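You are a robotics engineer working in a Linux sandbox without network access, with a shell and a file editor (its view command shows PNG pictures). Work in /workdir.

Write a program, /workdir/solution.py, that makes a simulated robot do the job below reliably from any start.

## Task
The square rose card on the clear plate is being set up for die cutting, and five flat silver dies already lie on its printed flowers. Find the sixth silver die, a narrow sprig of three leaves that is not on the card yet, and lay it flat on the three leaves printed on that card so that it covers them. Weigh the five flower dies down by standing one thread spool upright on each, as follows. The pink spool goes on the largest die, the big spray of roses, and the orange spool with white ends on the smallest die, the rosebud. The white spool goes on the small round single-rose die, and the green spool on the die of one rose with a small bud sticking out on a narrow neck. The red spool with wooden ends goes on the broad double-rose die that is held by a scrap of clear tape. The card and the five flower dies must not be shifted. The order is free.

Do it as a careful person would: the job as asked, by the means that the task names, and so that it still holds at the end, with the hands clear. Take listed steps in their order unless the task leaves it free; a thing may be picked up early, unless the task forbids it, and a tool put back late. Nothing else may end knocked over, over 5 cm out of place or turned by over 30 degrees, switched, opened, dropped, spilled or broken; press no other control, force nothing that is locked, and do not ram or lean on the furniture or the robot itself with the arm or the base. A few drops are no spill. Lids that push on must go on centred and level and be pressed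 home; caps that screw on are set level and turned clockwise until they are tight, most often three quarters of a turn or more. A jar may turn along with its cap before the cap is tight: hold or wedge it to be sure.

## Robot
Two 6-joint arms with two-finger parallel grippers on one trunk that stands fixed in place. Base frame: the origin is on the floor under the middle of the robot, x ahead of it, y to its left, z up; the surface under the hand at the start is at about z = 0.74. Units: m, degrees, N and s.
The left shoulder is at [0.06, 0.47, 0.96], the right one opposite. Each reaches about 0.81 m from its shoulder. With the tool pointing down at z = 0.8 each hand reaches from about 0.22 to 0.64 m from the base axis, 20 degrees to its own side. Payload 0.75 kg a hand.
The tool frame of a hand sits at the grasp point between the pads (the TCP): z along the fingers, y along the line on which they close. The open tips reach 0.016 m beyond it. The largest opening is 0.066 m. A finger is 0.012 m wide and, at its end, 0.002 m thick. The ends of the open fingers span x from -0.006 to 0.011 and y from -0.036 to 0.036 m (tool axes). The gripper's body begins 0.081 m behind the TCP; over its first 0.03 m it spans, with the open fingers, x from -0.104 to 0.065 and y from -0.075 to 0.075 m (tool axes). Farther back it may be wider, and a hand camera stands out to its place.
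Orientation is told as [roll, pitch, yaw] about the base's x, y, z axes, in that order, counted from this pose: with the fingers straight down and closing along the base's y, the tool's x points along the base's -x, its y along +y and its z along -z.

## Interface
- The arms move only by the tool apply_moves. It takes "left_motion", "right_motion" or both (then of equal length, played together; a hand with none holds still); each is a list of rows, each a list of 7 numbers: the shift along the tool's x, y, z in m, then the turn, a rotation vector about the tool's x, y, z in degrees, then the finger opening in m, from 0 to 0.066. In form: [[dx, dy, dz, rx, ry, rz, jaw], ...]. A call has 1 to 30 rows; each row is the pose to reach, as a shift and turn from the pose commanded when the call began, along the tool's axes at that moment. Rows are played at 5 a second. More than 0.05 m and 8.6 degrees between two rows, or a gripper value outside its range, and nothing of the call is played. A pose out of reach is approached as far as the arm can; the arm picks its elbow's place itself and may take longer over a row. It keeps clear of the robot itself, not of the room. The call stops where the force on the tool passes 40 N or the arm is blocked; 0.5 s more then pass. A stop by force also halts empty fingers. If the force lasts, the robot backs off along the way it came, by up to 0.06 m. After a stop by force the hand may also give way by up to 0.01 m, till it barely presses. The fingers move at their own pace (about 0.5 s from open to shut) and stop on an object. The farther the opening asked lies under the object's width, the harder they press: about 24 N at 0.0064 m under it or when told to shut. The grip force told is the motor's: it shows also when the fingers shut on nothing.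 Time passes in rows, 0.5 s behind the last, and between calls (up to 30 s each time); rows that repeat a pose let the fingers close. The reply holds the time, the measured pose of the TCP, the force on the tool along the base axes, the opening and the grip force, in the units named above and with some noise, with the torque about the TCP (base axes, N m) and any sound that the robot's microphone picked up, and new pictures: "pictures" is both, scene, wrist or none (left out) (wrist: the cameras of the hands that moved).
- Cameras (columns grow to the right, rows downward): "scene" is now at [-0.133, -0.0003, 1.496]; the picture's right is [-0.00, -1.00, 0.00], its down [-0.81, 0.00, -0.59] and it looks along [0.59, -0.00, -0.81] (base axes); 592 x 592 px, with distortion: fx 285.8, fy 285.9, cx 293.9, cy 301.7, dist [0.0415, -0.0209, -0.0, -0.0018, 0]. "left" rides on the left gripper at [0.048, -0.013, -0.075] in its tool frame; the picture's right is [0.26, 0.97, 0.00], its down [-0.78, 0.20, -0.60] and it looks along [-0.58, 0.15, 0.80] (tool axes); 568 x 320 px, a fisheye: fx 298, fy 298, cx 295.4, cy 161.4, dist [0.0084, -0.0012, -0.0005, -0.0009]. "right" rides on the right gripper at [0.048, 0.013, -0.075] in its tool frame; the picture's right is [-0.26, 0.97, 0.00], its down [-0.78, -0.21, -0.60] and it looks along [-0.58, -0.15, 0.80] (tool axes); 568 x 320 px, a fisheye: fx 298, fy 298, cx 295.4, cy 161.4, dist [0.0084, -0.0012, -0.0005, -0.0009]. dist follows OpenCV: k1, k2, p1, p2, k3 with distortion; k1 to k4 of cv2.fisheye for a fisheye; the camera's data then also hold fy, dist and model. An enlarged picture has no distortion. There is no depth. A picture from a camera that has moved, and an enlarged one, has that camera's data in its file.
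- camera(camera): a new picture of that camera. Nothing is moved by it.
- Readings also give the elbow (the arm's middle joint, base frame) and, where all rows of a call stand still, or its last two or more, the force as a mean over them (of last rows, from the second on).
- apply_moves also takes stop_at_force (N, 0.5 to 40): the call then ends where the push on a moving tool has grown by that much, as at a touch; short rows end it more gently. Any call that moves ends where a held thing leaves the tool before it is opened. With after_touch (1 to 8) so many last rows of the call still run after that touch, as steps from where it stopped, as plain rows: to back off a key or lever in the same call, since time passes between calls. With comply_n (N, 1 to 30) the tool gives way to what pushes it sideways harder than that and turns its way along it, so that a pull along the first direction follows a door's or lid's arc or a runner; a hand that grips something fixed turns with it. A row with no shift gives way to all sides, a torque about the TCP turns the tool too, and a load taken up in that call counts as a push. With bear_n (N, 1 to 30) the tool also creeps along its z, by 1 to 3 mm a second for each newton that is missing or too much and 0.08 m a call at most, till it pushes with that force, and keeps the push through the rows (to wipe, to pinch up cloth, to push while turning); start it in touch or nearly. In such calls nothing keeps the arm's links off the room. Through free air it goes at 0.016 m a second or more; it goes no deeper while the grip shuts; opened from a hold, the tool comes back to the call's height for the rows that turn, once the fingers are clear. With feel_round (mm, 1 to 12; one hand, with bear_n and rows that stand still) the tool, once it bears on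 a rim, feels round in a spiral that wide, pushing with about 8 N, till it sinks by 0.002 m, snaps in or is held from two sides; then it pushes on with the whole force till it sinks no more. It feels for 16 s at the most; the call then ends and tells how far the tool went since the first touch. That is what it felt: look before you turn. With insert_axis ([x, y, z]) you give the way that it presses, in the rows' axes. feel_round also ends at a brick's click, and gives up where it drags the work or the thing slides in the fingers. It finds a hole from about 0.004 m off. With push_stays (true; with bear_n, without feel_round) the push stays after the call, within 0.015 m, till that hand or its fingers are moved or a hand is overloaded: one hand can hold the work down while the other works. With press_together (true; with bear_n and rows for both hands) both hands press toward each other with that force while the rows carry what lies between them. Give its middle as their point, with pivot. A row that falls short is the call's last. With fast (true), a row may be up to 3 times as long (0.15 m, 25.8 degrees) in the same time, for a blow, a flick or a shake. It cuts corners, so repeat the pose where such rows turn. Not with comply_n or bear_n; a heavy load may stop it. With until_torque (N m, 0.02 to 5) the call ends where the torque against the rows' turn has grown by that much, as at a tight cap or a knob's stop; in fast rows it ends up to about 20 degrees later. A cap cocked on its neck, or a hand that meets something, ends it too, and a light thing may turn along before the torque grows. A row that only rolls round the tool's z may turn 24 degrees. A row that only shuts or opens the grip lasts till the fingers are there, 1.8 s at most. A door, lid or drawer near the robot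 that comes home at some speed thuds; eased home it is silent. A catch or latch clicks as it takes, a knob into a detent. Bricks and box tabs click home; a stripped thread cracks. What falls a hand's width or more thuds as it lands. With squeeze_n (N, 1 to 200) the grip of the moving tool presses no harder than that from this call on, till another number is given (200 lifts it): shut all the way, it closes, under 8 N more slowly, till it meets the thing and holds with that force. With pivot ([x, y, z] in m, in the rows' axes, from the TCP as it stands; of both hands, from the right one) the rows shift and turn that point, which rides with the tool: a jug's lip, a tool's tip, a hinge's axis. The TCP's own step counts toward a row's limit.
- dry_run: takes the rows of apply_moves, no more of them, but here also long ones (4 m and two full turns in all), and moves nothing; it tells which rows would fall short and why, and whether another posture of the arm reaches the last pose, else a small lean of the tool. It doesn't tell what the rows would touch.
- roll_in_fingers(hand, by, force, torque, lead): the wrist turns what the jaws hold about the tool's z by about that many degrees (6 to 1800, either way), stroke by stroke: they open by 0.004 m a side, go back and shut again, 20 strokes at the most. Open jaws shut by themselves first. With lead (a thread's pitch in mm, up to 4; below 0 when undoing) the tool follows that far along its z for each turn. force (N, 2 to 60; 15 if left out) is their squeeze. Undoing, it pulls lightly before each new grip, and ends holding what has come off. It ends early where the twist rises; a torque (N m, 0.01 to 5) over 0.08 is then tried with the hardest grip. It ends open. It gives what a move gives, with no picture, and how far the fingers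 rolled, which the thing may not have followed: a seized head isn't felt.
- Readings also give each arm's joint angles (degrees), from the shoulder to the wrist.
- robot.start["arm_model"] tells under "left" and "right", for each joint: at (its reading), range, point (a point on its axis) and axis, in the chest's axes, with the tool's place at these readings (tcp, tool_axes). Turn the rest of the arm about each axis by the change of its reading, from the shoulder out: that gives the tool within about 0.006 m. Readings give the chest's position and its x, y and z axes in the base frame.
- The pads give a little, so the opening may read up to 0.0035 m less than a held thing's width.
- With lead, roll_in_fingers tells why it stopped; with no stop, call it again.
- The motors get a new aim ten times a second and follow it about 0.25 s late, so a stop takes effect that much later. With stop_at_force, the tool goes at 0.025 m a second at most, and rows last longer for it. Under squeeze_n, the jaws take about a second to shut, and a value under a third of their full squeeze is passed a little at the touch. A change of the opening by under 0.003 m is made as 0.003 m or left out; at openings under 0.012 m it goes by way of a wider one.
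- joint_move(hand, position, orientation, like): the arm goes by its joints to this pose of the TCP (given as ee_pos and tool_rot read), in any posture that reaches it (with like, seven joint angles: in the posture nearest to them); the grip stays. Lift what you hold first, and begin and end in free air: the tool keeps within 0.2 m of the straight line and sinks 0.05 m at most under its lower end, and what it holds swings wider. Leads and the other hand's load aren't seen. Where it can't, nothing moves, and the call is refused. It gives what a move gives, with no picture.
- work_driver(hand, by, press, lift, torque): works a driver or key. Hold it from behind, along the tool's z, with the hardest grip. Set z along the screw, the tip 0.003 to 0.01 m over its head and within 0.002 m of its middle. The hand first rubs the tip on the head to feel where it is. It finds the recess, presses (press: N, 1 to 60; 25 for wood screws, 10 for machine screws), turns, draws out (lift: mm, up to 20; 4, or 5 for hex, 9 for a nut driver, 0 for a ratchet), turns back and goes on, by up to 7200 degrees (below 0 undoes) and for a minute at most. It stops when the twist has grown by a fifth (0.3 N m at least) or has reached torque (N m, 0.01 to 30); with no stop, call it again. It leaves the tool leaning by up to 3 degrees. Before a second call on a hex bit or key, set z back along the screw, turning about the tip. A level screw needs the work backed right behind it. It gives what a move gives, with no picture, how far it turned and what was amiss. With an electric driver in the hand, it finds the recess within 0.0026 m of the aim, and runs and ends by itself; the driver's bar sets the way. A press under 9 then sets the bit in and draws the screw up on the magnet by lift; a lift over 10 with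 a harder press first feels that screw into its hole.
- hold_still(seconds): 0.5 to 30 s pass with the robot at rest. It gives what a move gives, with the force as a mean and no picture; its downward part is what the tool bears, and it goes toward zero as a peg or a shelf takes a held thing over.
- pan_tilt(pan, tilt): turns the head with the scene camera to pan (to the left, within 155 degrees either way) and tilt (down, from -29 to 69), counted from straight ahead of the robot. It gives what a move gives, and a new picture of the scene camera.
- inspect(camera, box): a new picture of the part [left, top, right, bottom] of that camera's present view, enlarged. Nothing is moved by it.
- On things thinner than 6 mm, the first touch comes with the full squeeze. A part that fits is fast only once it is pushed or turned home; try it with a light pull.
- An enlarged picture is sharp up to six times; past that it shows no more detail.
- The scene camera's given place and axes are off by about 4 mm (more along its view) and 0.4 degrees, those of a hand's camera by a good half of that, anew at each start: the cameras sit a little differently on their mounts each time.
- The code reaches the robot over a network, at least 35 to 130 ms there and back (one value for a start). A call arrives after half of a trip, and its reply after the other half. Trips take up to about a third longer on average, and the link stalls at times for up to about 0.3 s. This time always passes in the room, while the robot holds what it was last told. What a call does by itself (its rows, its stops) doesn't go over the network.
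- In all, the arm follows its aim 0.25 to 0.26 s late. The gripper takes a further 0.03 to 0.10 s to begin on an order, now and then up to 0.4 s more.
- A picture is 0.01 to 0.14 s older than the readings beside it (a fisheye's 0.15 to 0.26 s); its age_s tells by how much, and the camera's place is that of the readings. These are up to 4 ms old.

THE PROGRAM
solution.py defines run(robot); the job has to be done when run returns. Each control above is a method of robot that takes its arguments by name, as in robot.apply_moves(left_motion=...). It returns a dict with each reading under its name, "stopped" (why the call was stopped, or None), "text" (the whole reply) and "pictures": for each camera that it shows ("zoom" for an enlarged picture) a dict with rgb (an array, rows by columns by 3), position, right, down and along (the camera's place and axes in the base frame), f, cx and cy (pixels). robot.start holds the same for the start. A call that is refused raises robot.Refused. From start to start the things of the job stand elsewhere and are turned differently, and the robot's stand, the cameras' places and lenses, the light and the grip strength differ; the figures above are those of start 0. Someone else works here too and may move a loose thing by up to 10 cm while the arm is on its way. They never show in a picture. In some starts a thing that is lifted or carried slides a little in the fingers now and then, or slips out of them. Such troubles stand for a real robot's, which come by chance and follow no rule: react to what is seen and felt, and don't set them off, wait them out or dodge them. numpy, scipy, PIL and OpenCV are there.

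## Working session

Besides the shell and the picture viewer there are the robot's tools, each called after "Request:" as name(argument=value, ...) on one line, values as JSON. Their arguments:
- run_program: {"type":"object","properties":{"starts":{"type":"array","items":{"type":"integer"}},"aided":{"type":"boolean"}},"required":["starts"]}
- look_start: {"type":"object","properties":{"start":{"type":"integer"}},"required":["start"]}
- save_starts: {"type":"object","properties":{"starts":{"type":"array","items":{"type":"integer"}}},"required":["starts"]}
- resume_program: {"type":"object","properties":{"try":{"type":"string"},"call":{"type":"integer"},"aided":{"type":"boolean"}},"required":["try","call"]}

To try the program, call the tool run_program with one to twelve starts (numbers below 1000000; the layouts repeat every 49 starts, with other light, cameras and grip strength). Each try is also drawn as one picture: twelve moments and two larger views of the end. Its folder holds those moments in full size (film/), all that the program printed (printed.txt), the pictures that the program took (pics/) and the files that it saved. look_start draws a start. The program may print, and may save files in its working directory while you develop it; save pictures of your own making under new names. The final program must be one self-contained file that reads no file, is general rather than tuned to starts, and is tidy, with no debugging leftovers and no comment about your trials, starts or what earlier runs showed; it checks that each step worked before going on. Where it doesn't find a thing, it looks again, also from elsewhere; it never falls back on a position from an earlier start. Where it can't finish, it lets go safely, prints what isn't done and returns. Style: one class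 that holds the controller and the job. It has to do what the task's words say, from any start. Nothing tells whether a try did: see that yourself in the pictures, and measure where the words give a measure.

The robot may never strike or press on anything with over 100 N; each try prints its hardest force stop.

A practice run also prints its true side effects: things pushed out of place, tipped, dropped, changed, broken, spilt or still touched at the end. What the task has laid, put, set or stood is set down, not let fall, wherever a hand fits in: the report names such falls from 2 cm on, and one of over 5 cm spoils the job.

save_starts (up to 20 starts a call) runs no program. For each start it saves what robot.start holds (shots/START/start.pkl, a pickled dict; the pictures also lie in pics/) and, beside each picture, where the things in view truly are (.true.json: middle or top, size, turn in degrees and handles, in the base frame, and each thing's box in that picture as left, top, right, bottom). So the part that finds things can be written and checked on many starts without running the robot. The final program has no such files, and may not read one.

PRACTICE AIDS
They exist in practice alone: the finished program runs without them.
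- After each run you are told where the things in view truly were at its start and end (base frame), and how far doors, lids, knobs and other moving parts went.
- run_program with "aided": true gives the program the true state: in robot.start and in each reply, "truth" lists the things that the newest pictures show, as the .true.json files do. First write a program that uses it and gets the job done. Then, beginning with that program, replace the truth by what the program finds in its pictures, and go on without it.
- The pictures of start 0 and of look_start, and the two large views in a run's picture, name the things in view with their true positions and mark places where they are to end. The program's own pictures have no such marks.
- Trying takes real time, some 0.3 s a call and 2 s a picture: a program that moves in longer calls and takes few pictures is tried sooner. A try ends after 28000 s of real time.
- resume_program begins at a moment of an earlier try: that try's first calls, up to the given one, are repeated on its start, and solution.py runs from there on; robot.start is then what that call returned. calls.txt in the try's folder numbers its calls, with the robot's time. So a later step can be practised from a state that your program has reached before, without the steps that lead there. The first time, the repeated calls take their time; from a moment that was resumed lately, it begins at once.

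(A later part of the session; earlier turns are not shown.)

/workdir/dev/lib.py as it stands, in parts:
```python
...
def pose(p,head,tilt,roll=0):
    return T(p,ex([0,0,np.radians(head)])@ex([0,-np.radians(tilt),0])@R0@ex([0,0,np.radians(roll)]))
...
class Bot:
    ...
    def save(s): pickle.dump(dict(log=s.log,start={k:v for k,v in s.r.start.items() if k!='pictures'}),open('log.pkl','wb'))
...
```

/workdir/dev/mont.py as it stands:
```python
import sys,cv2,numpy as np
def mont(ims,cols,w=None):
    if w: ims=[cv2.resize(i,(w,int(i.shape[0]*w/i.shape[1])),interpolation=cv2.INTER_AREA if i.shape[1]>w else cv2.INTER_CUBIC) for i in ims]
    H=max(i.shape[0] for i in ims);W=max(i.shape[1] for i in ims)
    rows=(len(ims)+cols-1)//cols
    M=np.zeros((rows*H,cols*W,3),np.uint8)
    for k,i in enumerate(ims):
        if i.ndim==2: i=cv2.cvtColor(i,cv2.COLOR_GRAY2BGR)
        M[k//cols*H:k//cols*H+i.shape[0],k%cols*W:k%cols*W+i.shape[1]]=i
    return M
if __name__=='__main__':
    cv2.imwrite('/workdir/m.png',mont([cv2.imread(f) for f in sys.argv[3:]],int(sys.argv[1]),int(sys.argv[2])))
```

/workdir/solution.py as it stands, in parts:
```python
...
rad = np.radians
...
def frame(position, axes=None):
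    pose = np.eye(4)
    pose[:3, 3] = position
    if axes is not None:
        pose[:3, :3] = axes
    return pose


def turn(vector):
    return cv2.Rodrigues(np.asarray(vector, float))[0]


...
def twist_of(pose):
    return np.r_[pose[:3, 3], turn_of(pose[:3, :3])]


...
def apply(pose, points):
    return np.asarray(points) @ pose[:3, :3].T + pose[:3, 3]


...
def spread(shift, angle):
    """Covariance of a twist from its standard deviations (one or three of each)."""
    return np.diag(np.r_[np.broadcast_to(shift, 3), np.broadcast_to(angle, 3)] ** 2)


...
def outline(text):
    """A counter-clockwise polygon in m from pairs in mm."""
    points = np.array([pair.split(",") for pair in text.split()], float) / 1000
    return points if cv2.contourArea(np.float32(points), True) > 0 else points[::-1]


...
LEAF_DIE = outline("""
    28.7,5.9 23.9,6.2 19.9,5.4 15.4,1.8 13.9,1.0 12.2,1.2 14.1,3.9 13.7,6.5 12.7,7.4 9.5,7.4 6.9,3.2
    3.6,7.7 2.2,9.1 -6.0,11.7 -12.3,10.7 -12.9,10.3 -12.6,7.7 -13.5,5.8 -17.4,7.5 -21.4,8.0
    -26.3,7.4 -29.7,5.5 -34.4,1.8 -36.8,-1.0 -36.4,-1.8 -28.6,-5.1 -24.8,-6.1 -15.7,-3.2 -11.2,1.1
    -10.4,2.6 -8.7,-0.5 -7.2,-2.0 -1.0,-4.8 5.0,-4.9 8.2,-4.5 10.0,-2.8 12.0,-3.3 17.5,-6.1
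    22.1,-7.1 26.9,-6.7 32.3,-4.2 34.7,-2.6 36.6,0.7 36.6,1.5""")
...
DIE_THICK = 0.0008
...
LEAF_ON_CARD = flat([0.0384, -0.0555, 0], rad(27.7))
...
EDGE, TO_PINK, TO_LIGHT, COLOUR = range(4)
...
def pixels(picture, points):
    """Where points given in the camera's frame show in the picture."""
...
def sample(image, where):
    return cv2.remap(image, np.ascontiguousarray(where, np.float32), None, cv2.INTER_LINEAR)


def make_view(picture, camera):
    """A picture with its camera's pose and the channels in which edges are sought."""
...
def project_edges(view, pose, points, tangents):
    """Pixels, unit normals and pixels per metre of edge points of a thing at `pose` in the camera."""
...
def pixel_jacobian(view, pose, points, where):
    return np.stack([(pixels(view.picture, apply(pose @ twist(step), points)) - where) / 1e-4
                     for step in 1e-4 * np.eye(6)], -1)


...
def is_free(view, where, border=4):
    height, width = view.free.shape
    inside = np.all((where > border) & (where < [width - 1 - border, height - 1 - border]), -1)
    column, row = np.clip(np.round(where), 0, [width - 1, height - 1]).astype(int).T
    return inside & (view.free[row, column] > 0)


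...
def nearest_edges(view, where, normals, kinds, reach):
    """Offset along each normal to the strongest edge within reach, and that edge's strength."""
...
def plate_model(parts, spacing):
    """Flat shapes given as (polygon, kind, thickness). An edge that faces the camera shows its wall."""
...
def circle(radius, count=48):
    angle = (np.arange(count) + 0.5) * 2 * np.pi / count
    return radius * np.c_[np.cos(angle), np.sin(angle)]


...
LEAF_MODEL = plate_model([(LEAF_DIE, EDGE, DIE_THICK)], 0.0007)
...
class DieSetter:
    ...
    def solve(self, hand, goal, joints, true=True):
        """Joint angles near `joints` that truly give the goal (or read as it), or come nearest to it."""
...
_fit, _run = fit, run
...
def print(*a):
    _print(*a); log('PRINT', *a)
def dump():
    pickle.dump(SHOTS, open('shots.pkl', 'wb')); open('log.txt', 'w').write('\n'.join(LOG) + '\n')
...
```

```bash
cd /workdir && grep -v "move c" runs/018*/log.txt | cut -c1-130 | tail -n +9
```

```text
   #12 other 1.00 n84 d [-2.3 -0.1  0.4] [-0.  -0.1 -0.2] at [405.3 -44.6 888.1] yaw -128.6 tilt 159.6
   #13 card 0.85 n847 d [ 3.  16.   3.2] [ 0.8 -1.5  1.1] at [438.9   7.  748.9] yaw -1.1 tilt 1.7
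   #14 card 0.80 n747 d [ 0.1  1.5 -0.4] [0.  0.1 0.1] at [435.5  -7.4 745.3] yaw -2.1 tilt 0.1
  grip c16 t19 ('right', 0.066) 0.066
   #15 leaf 0.77 n204 d [-0.4 -0.4 -4. ] [ 0.  -0.1 -2.1] at [ 467.9 -260.5  832. ] yaw 27.9 tilt 0.2
   #16 lid 0.62 n75 d [ 0.3  0.2 -0.1] [-0.   0.2  0. ] at [ 467.2 -259.3  831.9] yaw -0.0 tilt 0.2
  see_overhang c18 t22 [-0.1  1.4 -0.1]
  grip c20 t27 ('right', 0.002) 0.0023
   #17 leaf 0.67 n67 d [-0.7 -0.4  1.5] [ 0.  -0.1  0.3] at [ 467.5 -261.2  833.4] yaw 28.1 tilt 0.1
   #18 leaf 0.56 n72 d [-0.4  0.6  0.6] [ 0.1 -0.1 -0.5] at [ 466.8 -260.9  834.1] yaw 27.6 tilt 0.1
  settle c26 t34 r to [ 509.8 -237.2  850.1] miss [ 0.  -0.2  0.4] h28 l8
      TRUE leaf trio die (0.461, -0.256, 0.837, -91.0, 0)
  grip c29 t40 ('right', 0.066) 0.0658
   #19 leaf 0.75 n199 d [ 0.8  0.2 -1.8] [ 0.  -0.2 -0.6] at [ 458.  -265.3  832.3] yaw 27.1 tilt 0.2
   #20 lid 0.71 n85 d [ 0.3  0.1 -0.1] [-0.   0.2  0. ] at [ 467.2 -259.2  832.2] yaw -0.0 tilt 0.2
  see_overhang c31 t43 [11.   1.2 -0.1]
  grip c32 t44 ('right', 0.026) 0.0258
   #21 leaf 0.69 n183 d [1.7 0.  0.1] [-0.  -0.1  0.3] at [ 459.4 -264.5  832.4] yaw 27.4 tilt 0.1
   #22 leaf 0.71 n187 d [-1.6  0.4  1.2] [ 0.   0.1 -0.1] at [ 457.9 -264.9  833.6] yaw 27.4 tilt 0.1
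  settle c36 t49 r to [ 435.9 -275.2  853.7] miss [-0.8 -0.2  0.3] h27 l22
  settle c39 t53 r to [ 435.9 -275.2  850.7] miss [ 0.2 -0.   0.9] h27 l22
      TRUE leaf trio die (0.464, -0.258, 0.839, -98.0, 2)
  grip c40 t56 ('right', 0) 0.012
      TRUE leaf trio die (0.459, -0.26, 0.848, -97.0, 2)
   #23 leaf 0.74 n142 d [ 1.7 -3.2  1.9] [ 1.5 -2.1 -6.9] at [ 455.8 -269.4  844.6] yaw 20.7 tilt 2.3
  see_held c42 t58 [-16.4  -4.   24.2] [-19.7  -1.5 -53.8] 0.012
      TRUE leaf trio die (0.474, -0.056, 0.852, -93.0, 1)
      TRUE leaf trio die (0.473, -0.057, 0.783, -93.0, 1)
   #24 leaf 0.72 n140 d [ 2.2 -0.1 -1.6] [-1.4 -0.9  0.1] at [473.7 -65.1 778.9] yaw 25.5 tilt 1.9
  see_held c45 t65 [-17.9  -4.2  26.4] [-19.    0.  -54.1] 0.012
   #25 card 0.84 n468 d [ 0.4  0.5 -0.8] [0.1 0.3 0.2] at [435.7  -8.4 744.9] yaw -2.0 tilt 0.3
      TRUE leaf trio die (0.471, -0.058, 0.762, -92.0, 1)
   #26 leaf 0.72 n141 d [ 1.  -0.1 -0.7] [ 0.6 -0.3  0.1] at [471.3 -65.6 758. ] yaw 25.8 tilt 0.5
  see_held c48 t67 [-18.6  -4.5  27.4] [-18.7  -0.6 -54.2] 0.012
      TRUE leaf trio die (0.471, -0.058, 0.761, -92.0, 1)
   #27 card 0.78 n352 d [-0.2  0.3  0.1] [0.1 0.1 0.1] at [435.2  -8.6 745.8] yaw -2.0 tilt 0.1
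      TRUE leaf trio die (0.472, -0.055, 0.757, -92.0, 1)
   #28 leaf 0.70 n137 d [-0.5  0.1  0.2] [-1.2 -0.  -0.1] at [472.3 -64.  753.2] yaw 25.4 tilt 1.1
  see_held c51 t69 [-18.2  -4.3  27. ] [-18.8   0.6 -54.1] 0.012
   #29 card 0.75 n307 d [ 0.1 -0.4 -0.2] [-0.1 -0.   0.1] at [435.5  -9.3 745.5] yaw -2.1 tilt 0.1
      TRUE leaf trio die (0.472, -0.056, 0.756, -93.0, 1)
      TRUE leaf trio die (0.47, -0.059, 0.751, -92.0, 2)
      TRUE leaf trio die (0.472, -0.057, 0.753, -92.0, 2)
  settle c56 t75 r to [447.4 -76.2 770.4] miss [-0.  -0.   0.7] h32 l19
      TRUE leaf trio die (0.473, -0.056, 0.752, -92.0, 2)
      TRUE leaf trio die (0.472, -0.057, 0.751, -92.0, 2)
  settle c58 t78 r to [447.4 -76.2 767.4] miss [-0.7 -0.4 -0.4] h32 l19
      TRUE leaf trio die (0.472, -0.057, 0.746, -92.0, 0)
  grip c59 t80 ('right', 0.018000000000000002) 0.0179
  grip c61 t83 ('right', 0.066) 0.066
   #30 card 0.78 n579 d [-0.1 -0.2  0.1] [-0.1 -0.1 -0.1] at [435.2  -9.1 745.8] yaw -2.3 tilt 0.2
   #31 leaf 0.76 n202 d [-0.3  0.3 -3. ] [-0.  -0.2  0.1] at [471.3 -65.6 742.7] yaw 25.7 tilt 0.2
   #32 card 0.79 n378 d [ 0.2 -0.4 -0. ] [-0. -0.  0.] at [435.5  -9.3 745.7] yaw -2.1 tilt 0.0
   #33 card 0.80 n381 d [ 0.1  0.1 -0.1] [ 0. -0.  0.] at [435.4  -8.8 745.6] yaw -2.1 tilt 0.1
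   #34 leaf 0.66 n176 d [-1.6  0.2 -1.7] [-0.  -0.2 -0.1] at [470.1 -66.2 744. ] yaw 25.5 tilt 0.2
   #35 card 0.83 n392 d [-0.  -0.8  0.7] [-0.1  0.2 -0.1] at [435.3  -9.7 746.4] yaw -2.2 tilt 0.2
   #36 card 0.82 n389 d [-0.  -0.   0.1] [-0.1  0.1 -0. ] at [435.3  -8.9 745.8] yaw -2.1 tilt 0.1
   #37 leaf 0.73 n193 d [-0.7  0.7 -3.6] [ 0.  -0.2  0.3] at [470.7 -65.4 742.1] yaw 25.8 tilt 0.2
   #38 card 0.75 n327 d [-0.4 -0.3  0.6] [-0.2  0.3 -0.1] at [435.   -9.2 746.3] yaw -2.2 tilt 0.4
   #39 card 0.75 n325 d [-0.1 -0.1  0.1] [-0.1  0.1 -0. ] at [435.2  -9.  745.8] yaw -2.2 tilt 0.1
   #40 leaf 0.63 n167 d [-1.   0.4 -1.5] [-0.  -0.3  0.4] at [470.6 -65.8 744.2] yaw 25.9 tilt 0.3
   #41 card 0.77 n563 d [ 1.  -0.1 -0.3] [-0.2 -0.1 -0. ] at [436.4  -9.  745.4] yaw -2.2 tilt 0.2
   #42 card 0.77 n563 d [-0.  0. -0.] [-0. -0. -0.] at [435.4  -8.9 745.7] yaw -2.1 tilt 0.0
   #43 leaf 0.76 n202 d [-2.3  1.  -1.3] [0.  0.1 0.1] at [469.1 -65.8 744.4] yaw 25.6 tilt 0.1
   #44 card 0.85 n717 d [ 1.5  1.  -0.3] [-0.1 -0.  -0. ] at [436.8  -7.9 745.4] yaw -2.2 tilt 0.1
   #45 card 0.85 n717 d [0. 0. 0.] [-0. -0. -0.] at [435.4  -8.9 745.7] yaw -2.1 tilt 0.0
   #46 leaf 0.65 n171 d [-2.7  1.4 -3. ] [ 0.  -0.1 -0.2] at [468.6 -65.7 742.7] yaw 25.3 tilt 0.1
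   #47 card 0.76 n311 d [-0.1 -0.3  0.5] [0.1 0.1 0.2] at [435.2  -9.2 746.2] yaw -1.9 tilt 0.2
   #48 card 0.76 n310 d [-0.  -0.1  0.1] [0.1 0.1 0.1] at [435.3  -9.  745.8] yaw -2.0 tilt 0.1
   #49 leaf 0.72 n190 d [-1.5 -0.4 -2.5] [ 0.1 -0.1 -0.2] at [470.5 -66.8 743.2] yaw 25.4 tilt 0.2
   #50 card 0.74 n245 d [0.2 0.1 2.2] [0.3 0.8 0.4] at [435.6  -8.7 747.9] yaw -1.7 tilt 0.9
   #51 card 0.74 n245 d [0.  0.  0.3] [ 0.1  0.3 -0.1] at [435.4  -8.8 746. ] yaw -2.2 tilt 0.3
   #52 leaf 0.73 n194 d [-2.4 -1.  -4.1] [ 0.1 -0.1 -0.6] at [470.  -67.7 741.6] yaw 25.0 tilt 0.2
   #53 card 0.86 n846 d [ 1.3  0.4 -0.8] [-0.3 -0.  -0.3] at [436.7  -8.5 744.9] yaw -2.5 tilt 0.3
   #54 card 0.86 n845 d [ 0. -0.  0.] [-0. -0. -0.] at [435.4  -8.9 745.7] yaw -2.2 tilt 0.0
   #55 leaf 0.59 n157 d [-3.   1.7 -3.2] [-0.  -0.  -0.2] at [468.2 -65.6 742.5] yaw 25.4 tilt 0.1
   #56 card 0.80 n431 d [-0.6 -1.   1.2] [-0.1  0.1 -0.2] at [434.7  -9.9 746.9] yaw -2.3 tilt 0.1
   #57 card 0.80 n431 d [-0.1 -0.   0.2] [-0.1  0.  -0.1] at [435.3  -8.9 745.9] yaw -2.2 tilt 0.1
   #58 leaf 0.75 n198 d [ 0.7  0.8 -4.4] [ 0.  -0.2  0.3] at [471.9 -64.7 741.3] yaw 25.9 tilt 0.2
```

```bash
cd /workdir && cat > dev/t17.py <<'E'
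import sys,pickle; sys.path.insert(0,'/workdir'); sys.path.insert(0,'/workdir/dev')
from solution import *
from mont import mont
np.set_printoptions(precision=2,suppress=True,linewidth=170)
card,V=pickle.load(open('runs/018_start2/views.pkl','rb'))
goal=card@LEAF_ON_CARD
views=[];poses=[];ims=[]
for v in V:
    w=make_view(v['pic'],v['camera']); w.free=v['free']
    r=_fit(w,goal@frame([-0.003,0,0]),LEAF_MODEL,spread([0.003,0.003,1e-5],[1e-4,1e-4,0.03])) if 0 else sys.modules['solution']._fit(w,goal@frame([-0.003,0,0]),LEAF_MODEL,spread([0.003,0.003,1e-5],[1e-4,1e-4,0.03]))
    print(twist_of(inv(goal)@r.pose)*[1000,1000,1000,57,57,57],round(r.share,2))
    views.append(w);poses.append(r.pose)
    s=0.00006; X,Y=np.meshgrid(np.arange(-700,700)*s,-np.arange(-200,230)*s+0.003)
    G=np.dstack([X,Y,np.full(X.shape,DIE_THICK)])
    im=sample(w.picture['rgb'].astype(np.float32),pixels(w.picture,apply(inv(w.camera)@r.pose,G)))
    im=np.uint8(np.clip(im[...,::-1]*1.2,0,255))
    P=np.c_[LEAF_DIE[:,0]/s+700,-(LEAF_DIE[:,1]-0.003)/s+200]
    for p in P: cv2.circle(im,tuple(np.int32(p)),3,(0,255,0),-1)
    ims.append(im)
cv2.imwrite('m.png',np.vstack([ims[i] for i in (0,3,4,6)]))
pickle.dump((views,poses),open('dev/leafviews.pkl','wb'))
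E
python3 dev/t17.py
```

```text
[-2.97  0.16 -0.   -0.    0.    0.11] 0.44
[-2.44  0.78 -0.   -0.    0.    0.6 ] 0.43
[-2.82  0.71 -0.    0.    0.    0.83] 0.38
[-2.94  0.56 -0.   -0.    0.    0.12] 0.63
[-3.44  0.22 -0.   -0.    0.    0.85] 0.61
[-2.3   0.72 -0.    0.    0.   -0.14] 0.38
[-2.55  0.98 -0.    0.   -0.   -1.23] 0.43
[-3.46  0.42 -0.    0.    0.    0.57] 0.51
[-2.15  0.89 -0.   -0.    0.    0.7 ] 0.5
```

View /workdir/m.png

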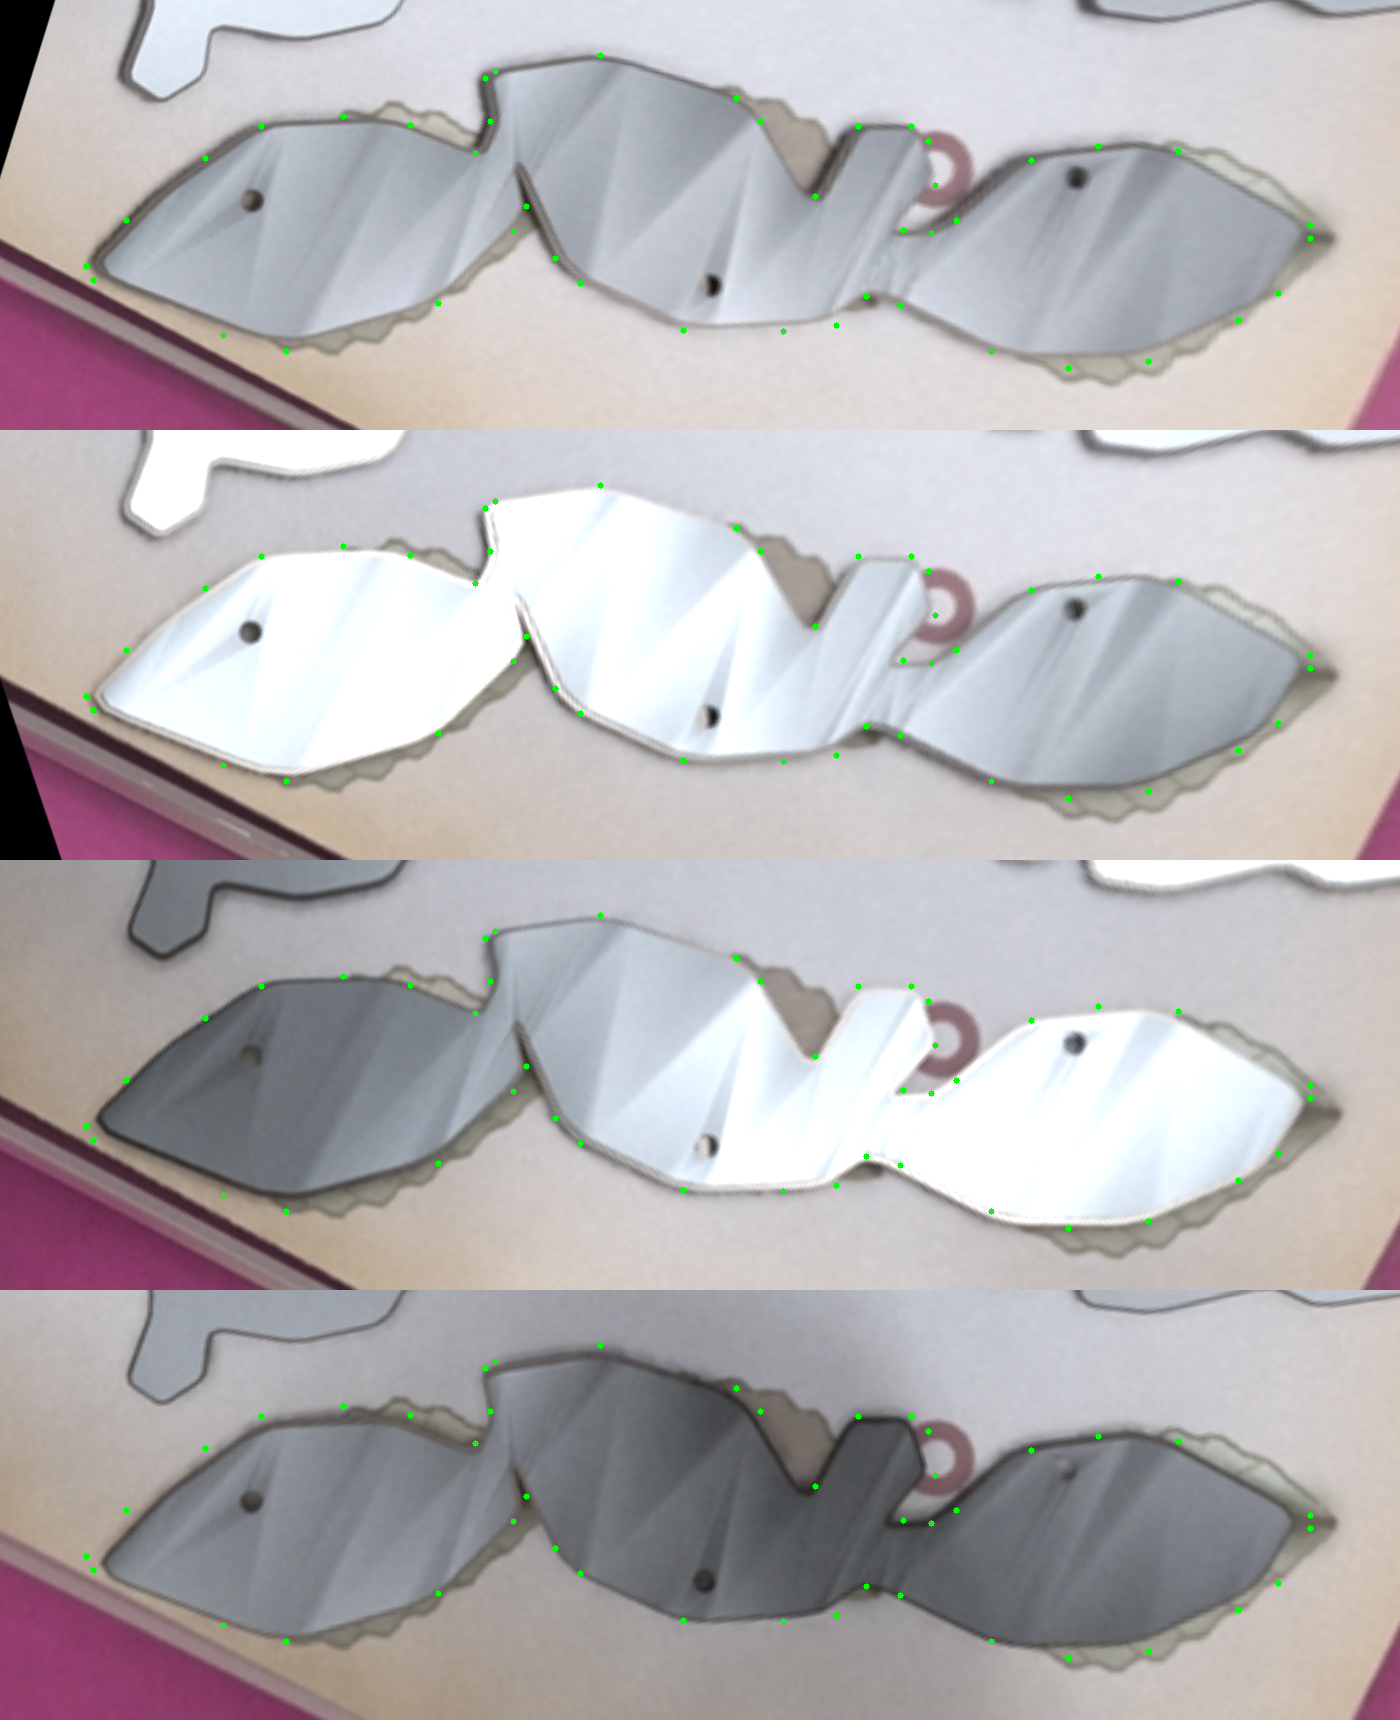

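```bash
cd /workdir && cat > dev/t18.py <<'E'
import sys,pickle; sys.path.insert(0,'/workdir'); sys.path.insert(0,'/workdir/dev')
from solution import *
import solution; F=solution._fit
np.set_printoptions(precision=2,suppress=True,linewidth=170)
views,poses=pickle.load(open('dev/leafviews.pkl','rb'))
card,_=pickle.load(open('runs/018_start2/views.pkl','rb')); goal=card@LEAF_ON_CARD
P=outline("""-36.2,-0.5 -33,3.5 -26.3,7.3 -24.9,7.7 -18.9,7.8 -13.2,5.8 -12.3,7.2 -12.5,10.5 -5.7,11.6 2.1,9.0 3.4,7.7 6.6,3.0
9.4,7.2 12.7,7.4 14.0,3.9 11.7,1.1 14.1,1.1 19.4,5.4 26.4,6.1 28.8,5.7 36.4,0.7 33.3,-3.5 27,-6.6 18.6,-6.8 10.8,-3.0 7.8,-4.4 -0.6,-4.9 -8.1,-1.4
-10.6,2.6 -15.9,-2.8 -24.3,-5.3 -26.1,-5.0""")
P0=P.copy()
for it in range(4):
    M=plate_model([(P,EDGE,DIE_THICK)],0.0007)
    idx=[];
    for i,(a,b) in enumerate(zip(P,np.roll(P,-1,0))):
        c=max(1,round(norm(b-a)/0.0007)); idx+=[(i,(k+.5)/c) for k in range(c)]
    A=[];B=[];W=[]
    for n,w in enumerate(views):
        r=F(w,poses[n],M,spread([0.001,0.001,1e-5],[1e-4,1e-4,0.01])); poses[n]=r.pose
        O=inv(w.camera)@r.pose; pts,tan,kinds=M(O)
        where,nor,sc=project_edges(w,O,pts,tan)
        off,st=nearest_edges(w,where,nor,kinds,3 if it<2 else 2)
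        J=np.einsum('ni,nij->nj',nor,pixel_jacobian(w,O,pts,where))[:,:2]
        for k,(i,s) in enumerate(idx):
            row=np.zeros((len(P),2)); row[i]=J[k]*(1-s); row[(i+1)%len(P)]=J[k]*s
            A.append(row.ravel());B.append(off[k]);W.append(float(st[k]>0.015 and is_free(w,where[k:k+1])[0]))
    A,B,W=map(np.array,(A,B,W)); d=np.zeros(A.shape[1])
    for _ in range(8):
        w_=W/(1+((B-A@d)/1.0)**2); lam=1/0.0004**2
        d=np.linalg.solve(A.T@(A*w_[:,None])+lam*np.eye(A.shape[1]),A.T@(w_*B)-lam*(P-P0).ravel())
    P=P+d.reshape(-1,2); print(it,np.abs(d).max()*1000)
M=plate_model([(P,EDGE,DIE_THICK)],0.0007)
for n,w in enumerate(views):
    r=F(w,poses[n],M,spread(0.004,[0.004,0.004,0.05])); print(twist_of(inv(goal)@poses[n])[[0,1,5]]*[1000,1000,57],twist_of(inv(goal)@r.pose)[[0,1,2,5]]*[1000,1000,1000,57],round(r.share,2))
print(' '.join('%.1f,%.1f'%tuple(p) for p in P*1000)); np.save('dev/leaf2.npy',P)
for run,ids in (('016_start0',(13,15,16,17,19,20,21,22,24,26,29)),('018_start2',(15,17,18,19,21,22,23,24,26,28,31))):
    S=pickle.load(open('runs/%s/shots.pkl'%run,'rb'))
    for i in ids:
        s=S[i]; w=make_view(s['pic'],s['camera']); w.free=s['free']; r=F(w,s['pose'],M,s['cov']*4); print(i,s['pose'][:3,3]*1000,r.pose[:3,3]*1000,round(s['share'],2),round(r.share,2),np.degrees(r.pose[2,:2]))
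Q=P[P[:,0]<-0.0125]
for a in range(-12,22,2):
    R=Q@turn([0,0,rad(a)])[:2,:2]; print(a,'%.2f'%(np.ptp(R[:,1])*1000),R[R[:,1].argmax()]*1000,R[R[:,1].argmin()]*1000)
E
python3 dev/t18.py
```

```text
0 0.6995480702412507
1 0.22573282778378925
2 0.10275711987683789
3 0.16901672940886842
[-2.89  0.28  0.76] [-3.34  0.33  0.5   0.68] 0.85
[-2.43  0.9   0.87] [-2.34  0.88 -0.19  0.88] 0.89
[-2.89  0.56  1.1 ] [-3.18  0.58  0.23  1.09] 0.79
[-2.86  0.46  1.16] [-3.95  0.03  1.72  0.86] 0.74
[-3.36  0.33  0.94] [-3.34  0.46 -0.3   0.93] 0.66
[-2.55  0.64  0.46] [-2.64  0.71  0.13  0.43] 0.82
[-2.53  0.72 -0.05] [-2.49  0.13 -1.32  0.02] 0.86
[-3.22  0.53  0.7 ] [-3.24  0.39  0.39  0.71] 0.79
[-2.23  1.02  0.88] [-1.88  0.99 -0.55  0.92] 0.9
-26.5,-5.0 -24.1,-5.2 -15.9,-2.8 -10.2,2.8 -8.0,-1.3 -0.9,-4.7 7.0,-4.3 10.9,-2.9 18.6,-6.7 26.8,-6.5 33.5,-3.8 36.4,0.8 28.5,5.4 26.4,5.9 19.4,5.2 13.9,0.9 11.0,0.8 13.8,4.2 12.9,7.1 9.4,7.1 6.5,2.4 3.4,7.7 2.2,9.1 -5.8,11.5 -12.8,10.6 -12.5,7.4 -13.4,5.8 -18.8,7.9 -24.9,7.7 -26.7,7.3 -32.6,3.3 -36.7,-0.8
13 [ 517.73 -250.88  833.08] [ 516.15 -251.6   836.47] 0.76 0.86 [-0.23  0.07]
15 [ 517.11 -251.08  833.75] [ 517.05 -250.94  835.59] 0.72 0.78 [-0.39  0.16]
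16 [ 517.32 -251.13  834.4 ] [ 516.99 -250.96  836.41] 0.58 0.67 [-0.35  0.22]
17 [ 509.96 -254.9   833.02] [ 508.43 -255.54  836.18] 0.76 0.89 [-0.24  0.15]
19 [ 511.14 -253.66  832.7 ] [ 508.52 -254.79  835.23] 0.68 0.77 [-0.39 -0.05]
20 [ 510.18 -254.13  833.99] [ 507.8  -255.21  835.99] 0.69 0.73 [-0.69  0.24]
21 [ 506.26 -256.28  842.84] [ 502.95 -257.58  845.53] 0.82 0.8 [-1.93 -1.67]
22 [520.5  -56.75 779.56] [516.71 -58.14 782.25] 0.66 0.73 [-0.47  3.62]
24 [519.36 -56.88 761.59] [517.01 -57.73 763.34] 0.68 0.77 [-0.18 -0.26]
26 [519.63 -56.81 753.44] [513.86 -58.32 757.94] 0.67 0.76 [-2.1  -1.07]
29 [517.84 -57.73 743.54] [515.33 -58.71 746.74] 0.77 0.86 [0.04 0.03]
15 [ 467.89 -260.55  831.98] [ 466.35 -261.23  835.48] 0.77 0.87 [-0.21  0.08]
17 [ 467.46 -261.22  833.44] [ 467.38 -261.19  835.31] 0.67 0.77 [-0.4   0.17]
18 [ 466.82 -260.91  834.08] [ 467.4  -261.04  834.6 ] 0.56 0.68 [-0.02  0.38]
19 [ 457.97 -265.3   832.32] [ 456.45 -265.95  835.61] 0.75 0.87 [-0.13  0.06]
21 [ 459.44 -264.53  832.42] [ 456.13 -265.9   835.57] 0.69 0.74 [-0.61  0.02]
22 [ 457.86 -264.94  833.63] [ 454.57 -266.25  836.4 ] 0.71 0.7 [-1.07  0.04]
23 [ 455.82 -269.4   844.57] [ 454.58 -270.04  845.72] 0.74 0.74 [1.25 2.2 ]
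24 [473.72 -65.11 778.9 ] [470.54 -66.53 781.65] 0.72 0.74 [ 0.14 -1.86]
26 [471.3  -65.63 758.01] [467.8  -67.22 761.14] 0.72 0.78 [-0.95  0.96]
28 [472.3  -64.   753.24] [469.46 -65.37 756.02] 0.7 0.76 [-1.03 -0.29]
31 [471.29 -65.64 742.71] [468.99 -66.91 746.17] 0.76 0.89 [-0.05 -0.04]
-12 18.07 [-14.76   7.66] [-24.92 -10.41]
-10 17.70 [-14.48   8.17] [-25.27  -9.53]
-8 17.31 [-14.19   8.67] [-25.58  -8.64]
-6 16.90 [-13.87   9.16] [-25.87  -7.74]
-4 16.48 [-13.55   9.64] [-23.64  -6.84]
-2 16.12 [-13.2   10.11] [-23.86  -6.01]
0 15.74 [-12.84  10.56] [-24.06  -5.17]
2 15.33 [-12.47  11.  ] [-24.22  -4.33]
4 14.91 [-12.07  11.43] [-24.36  -3.48]
6 14.48 [-11.67  11.84] [-24.47  -2.63]
8 14.02 [-11.25  12.24] [-24.54  -1.78]
10 13.55 [-10.81  12.63] [-24.59  -0.92]
12 13.06 [-10.37  13.  ] [-24.61  -0.06]
14 12.80 [-24.15  13.6 ] [-24.6   0.8]
16 12.78 [-23.67  14.43] [-16.05   1.65]
18 13.04 [-23.15  15.25] [-15.98   2.21]
20 13.28 [-22.6   16.05] [-15.89   2.76]
```

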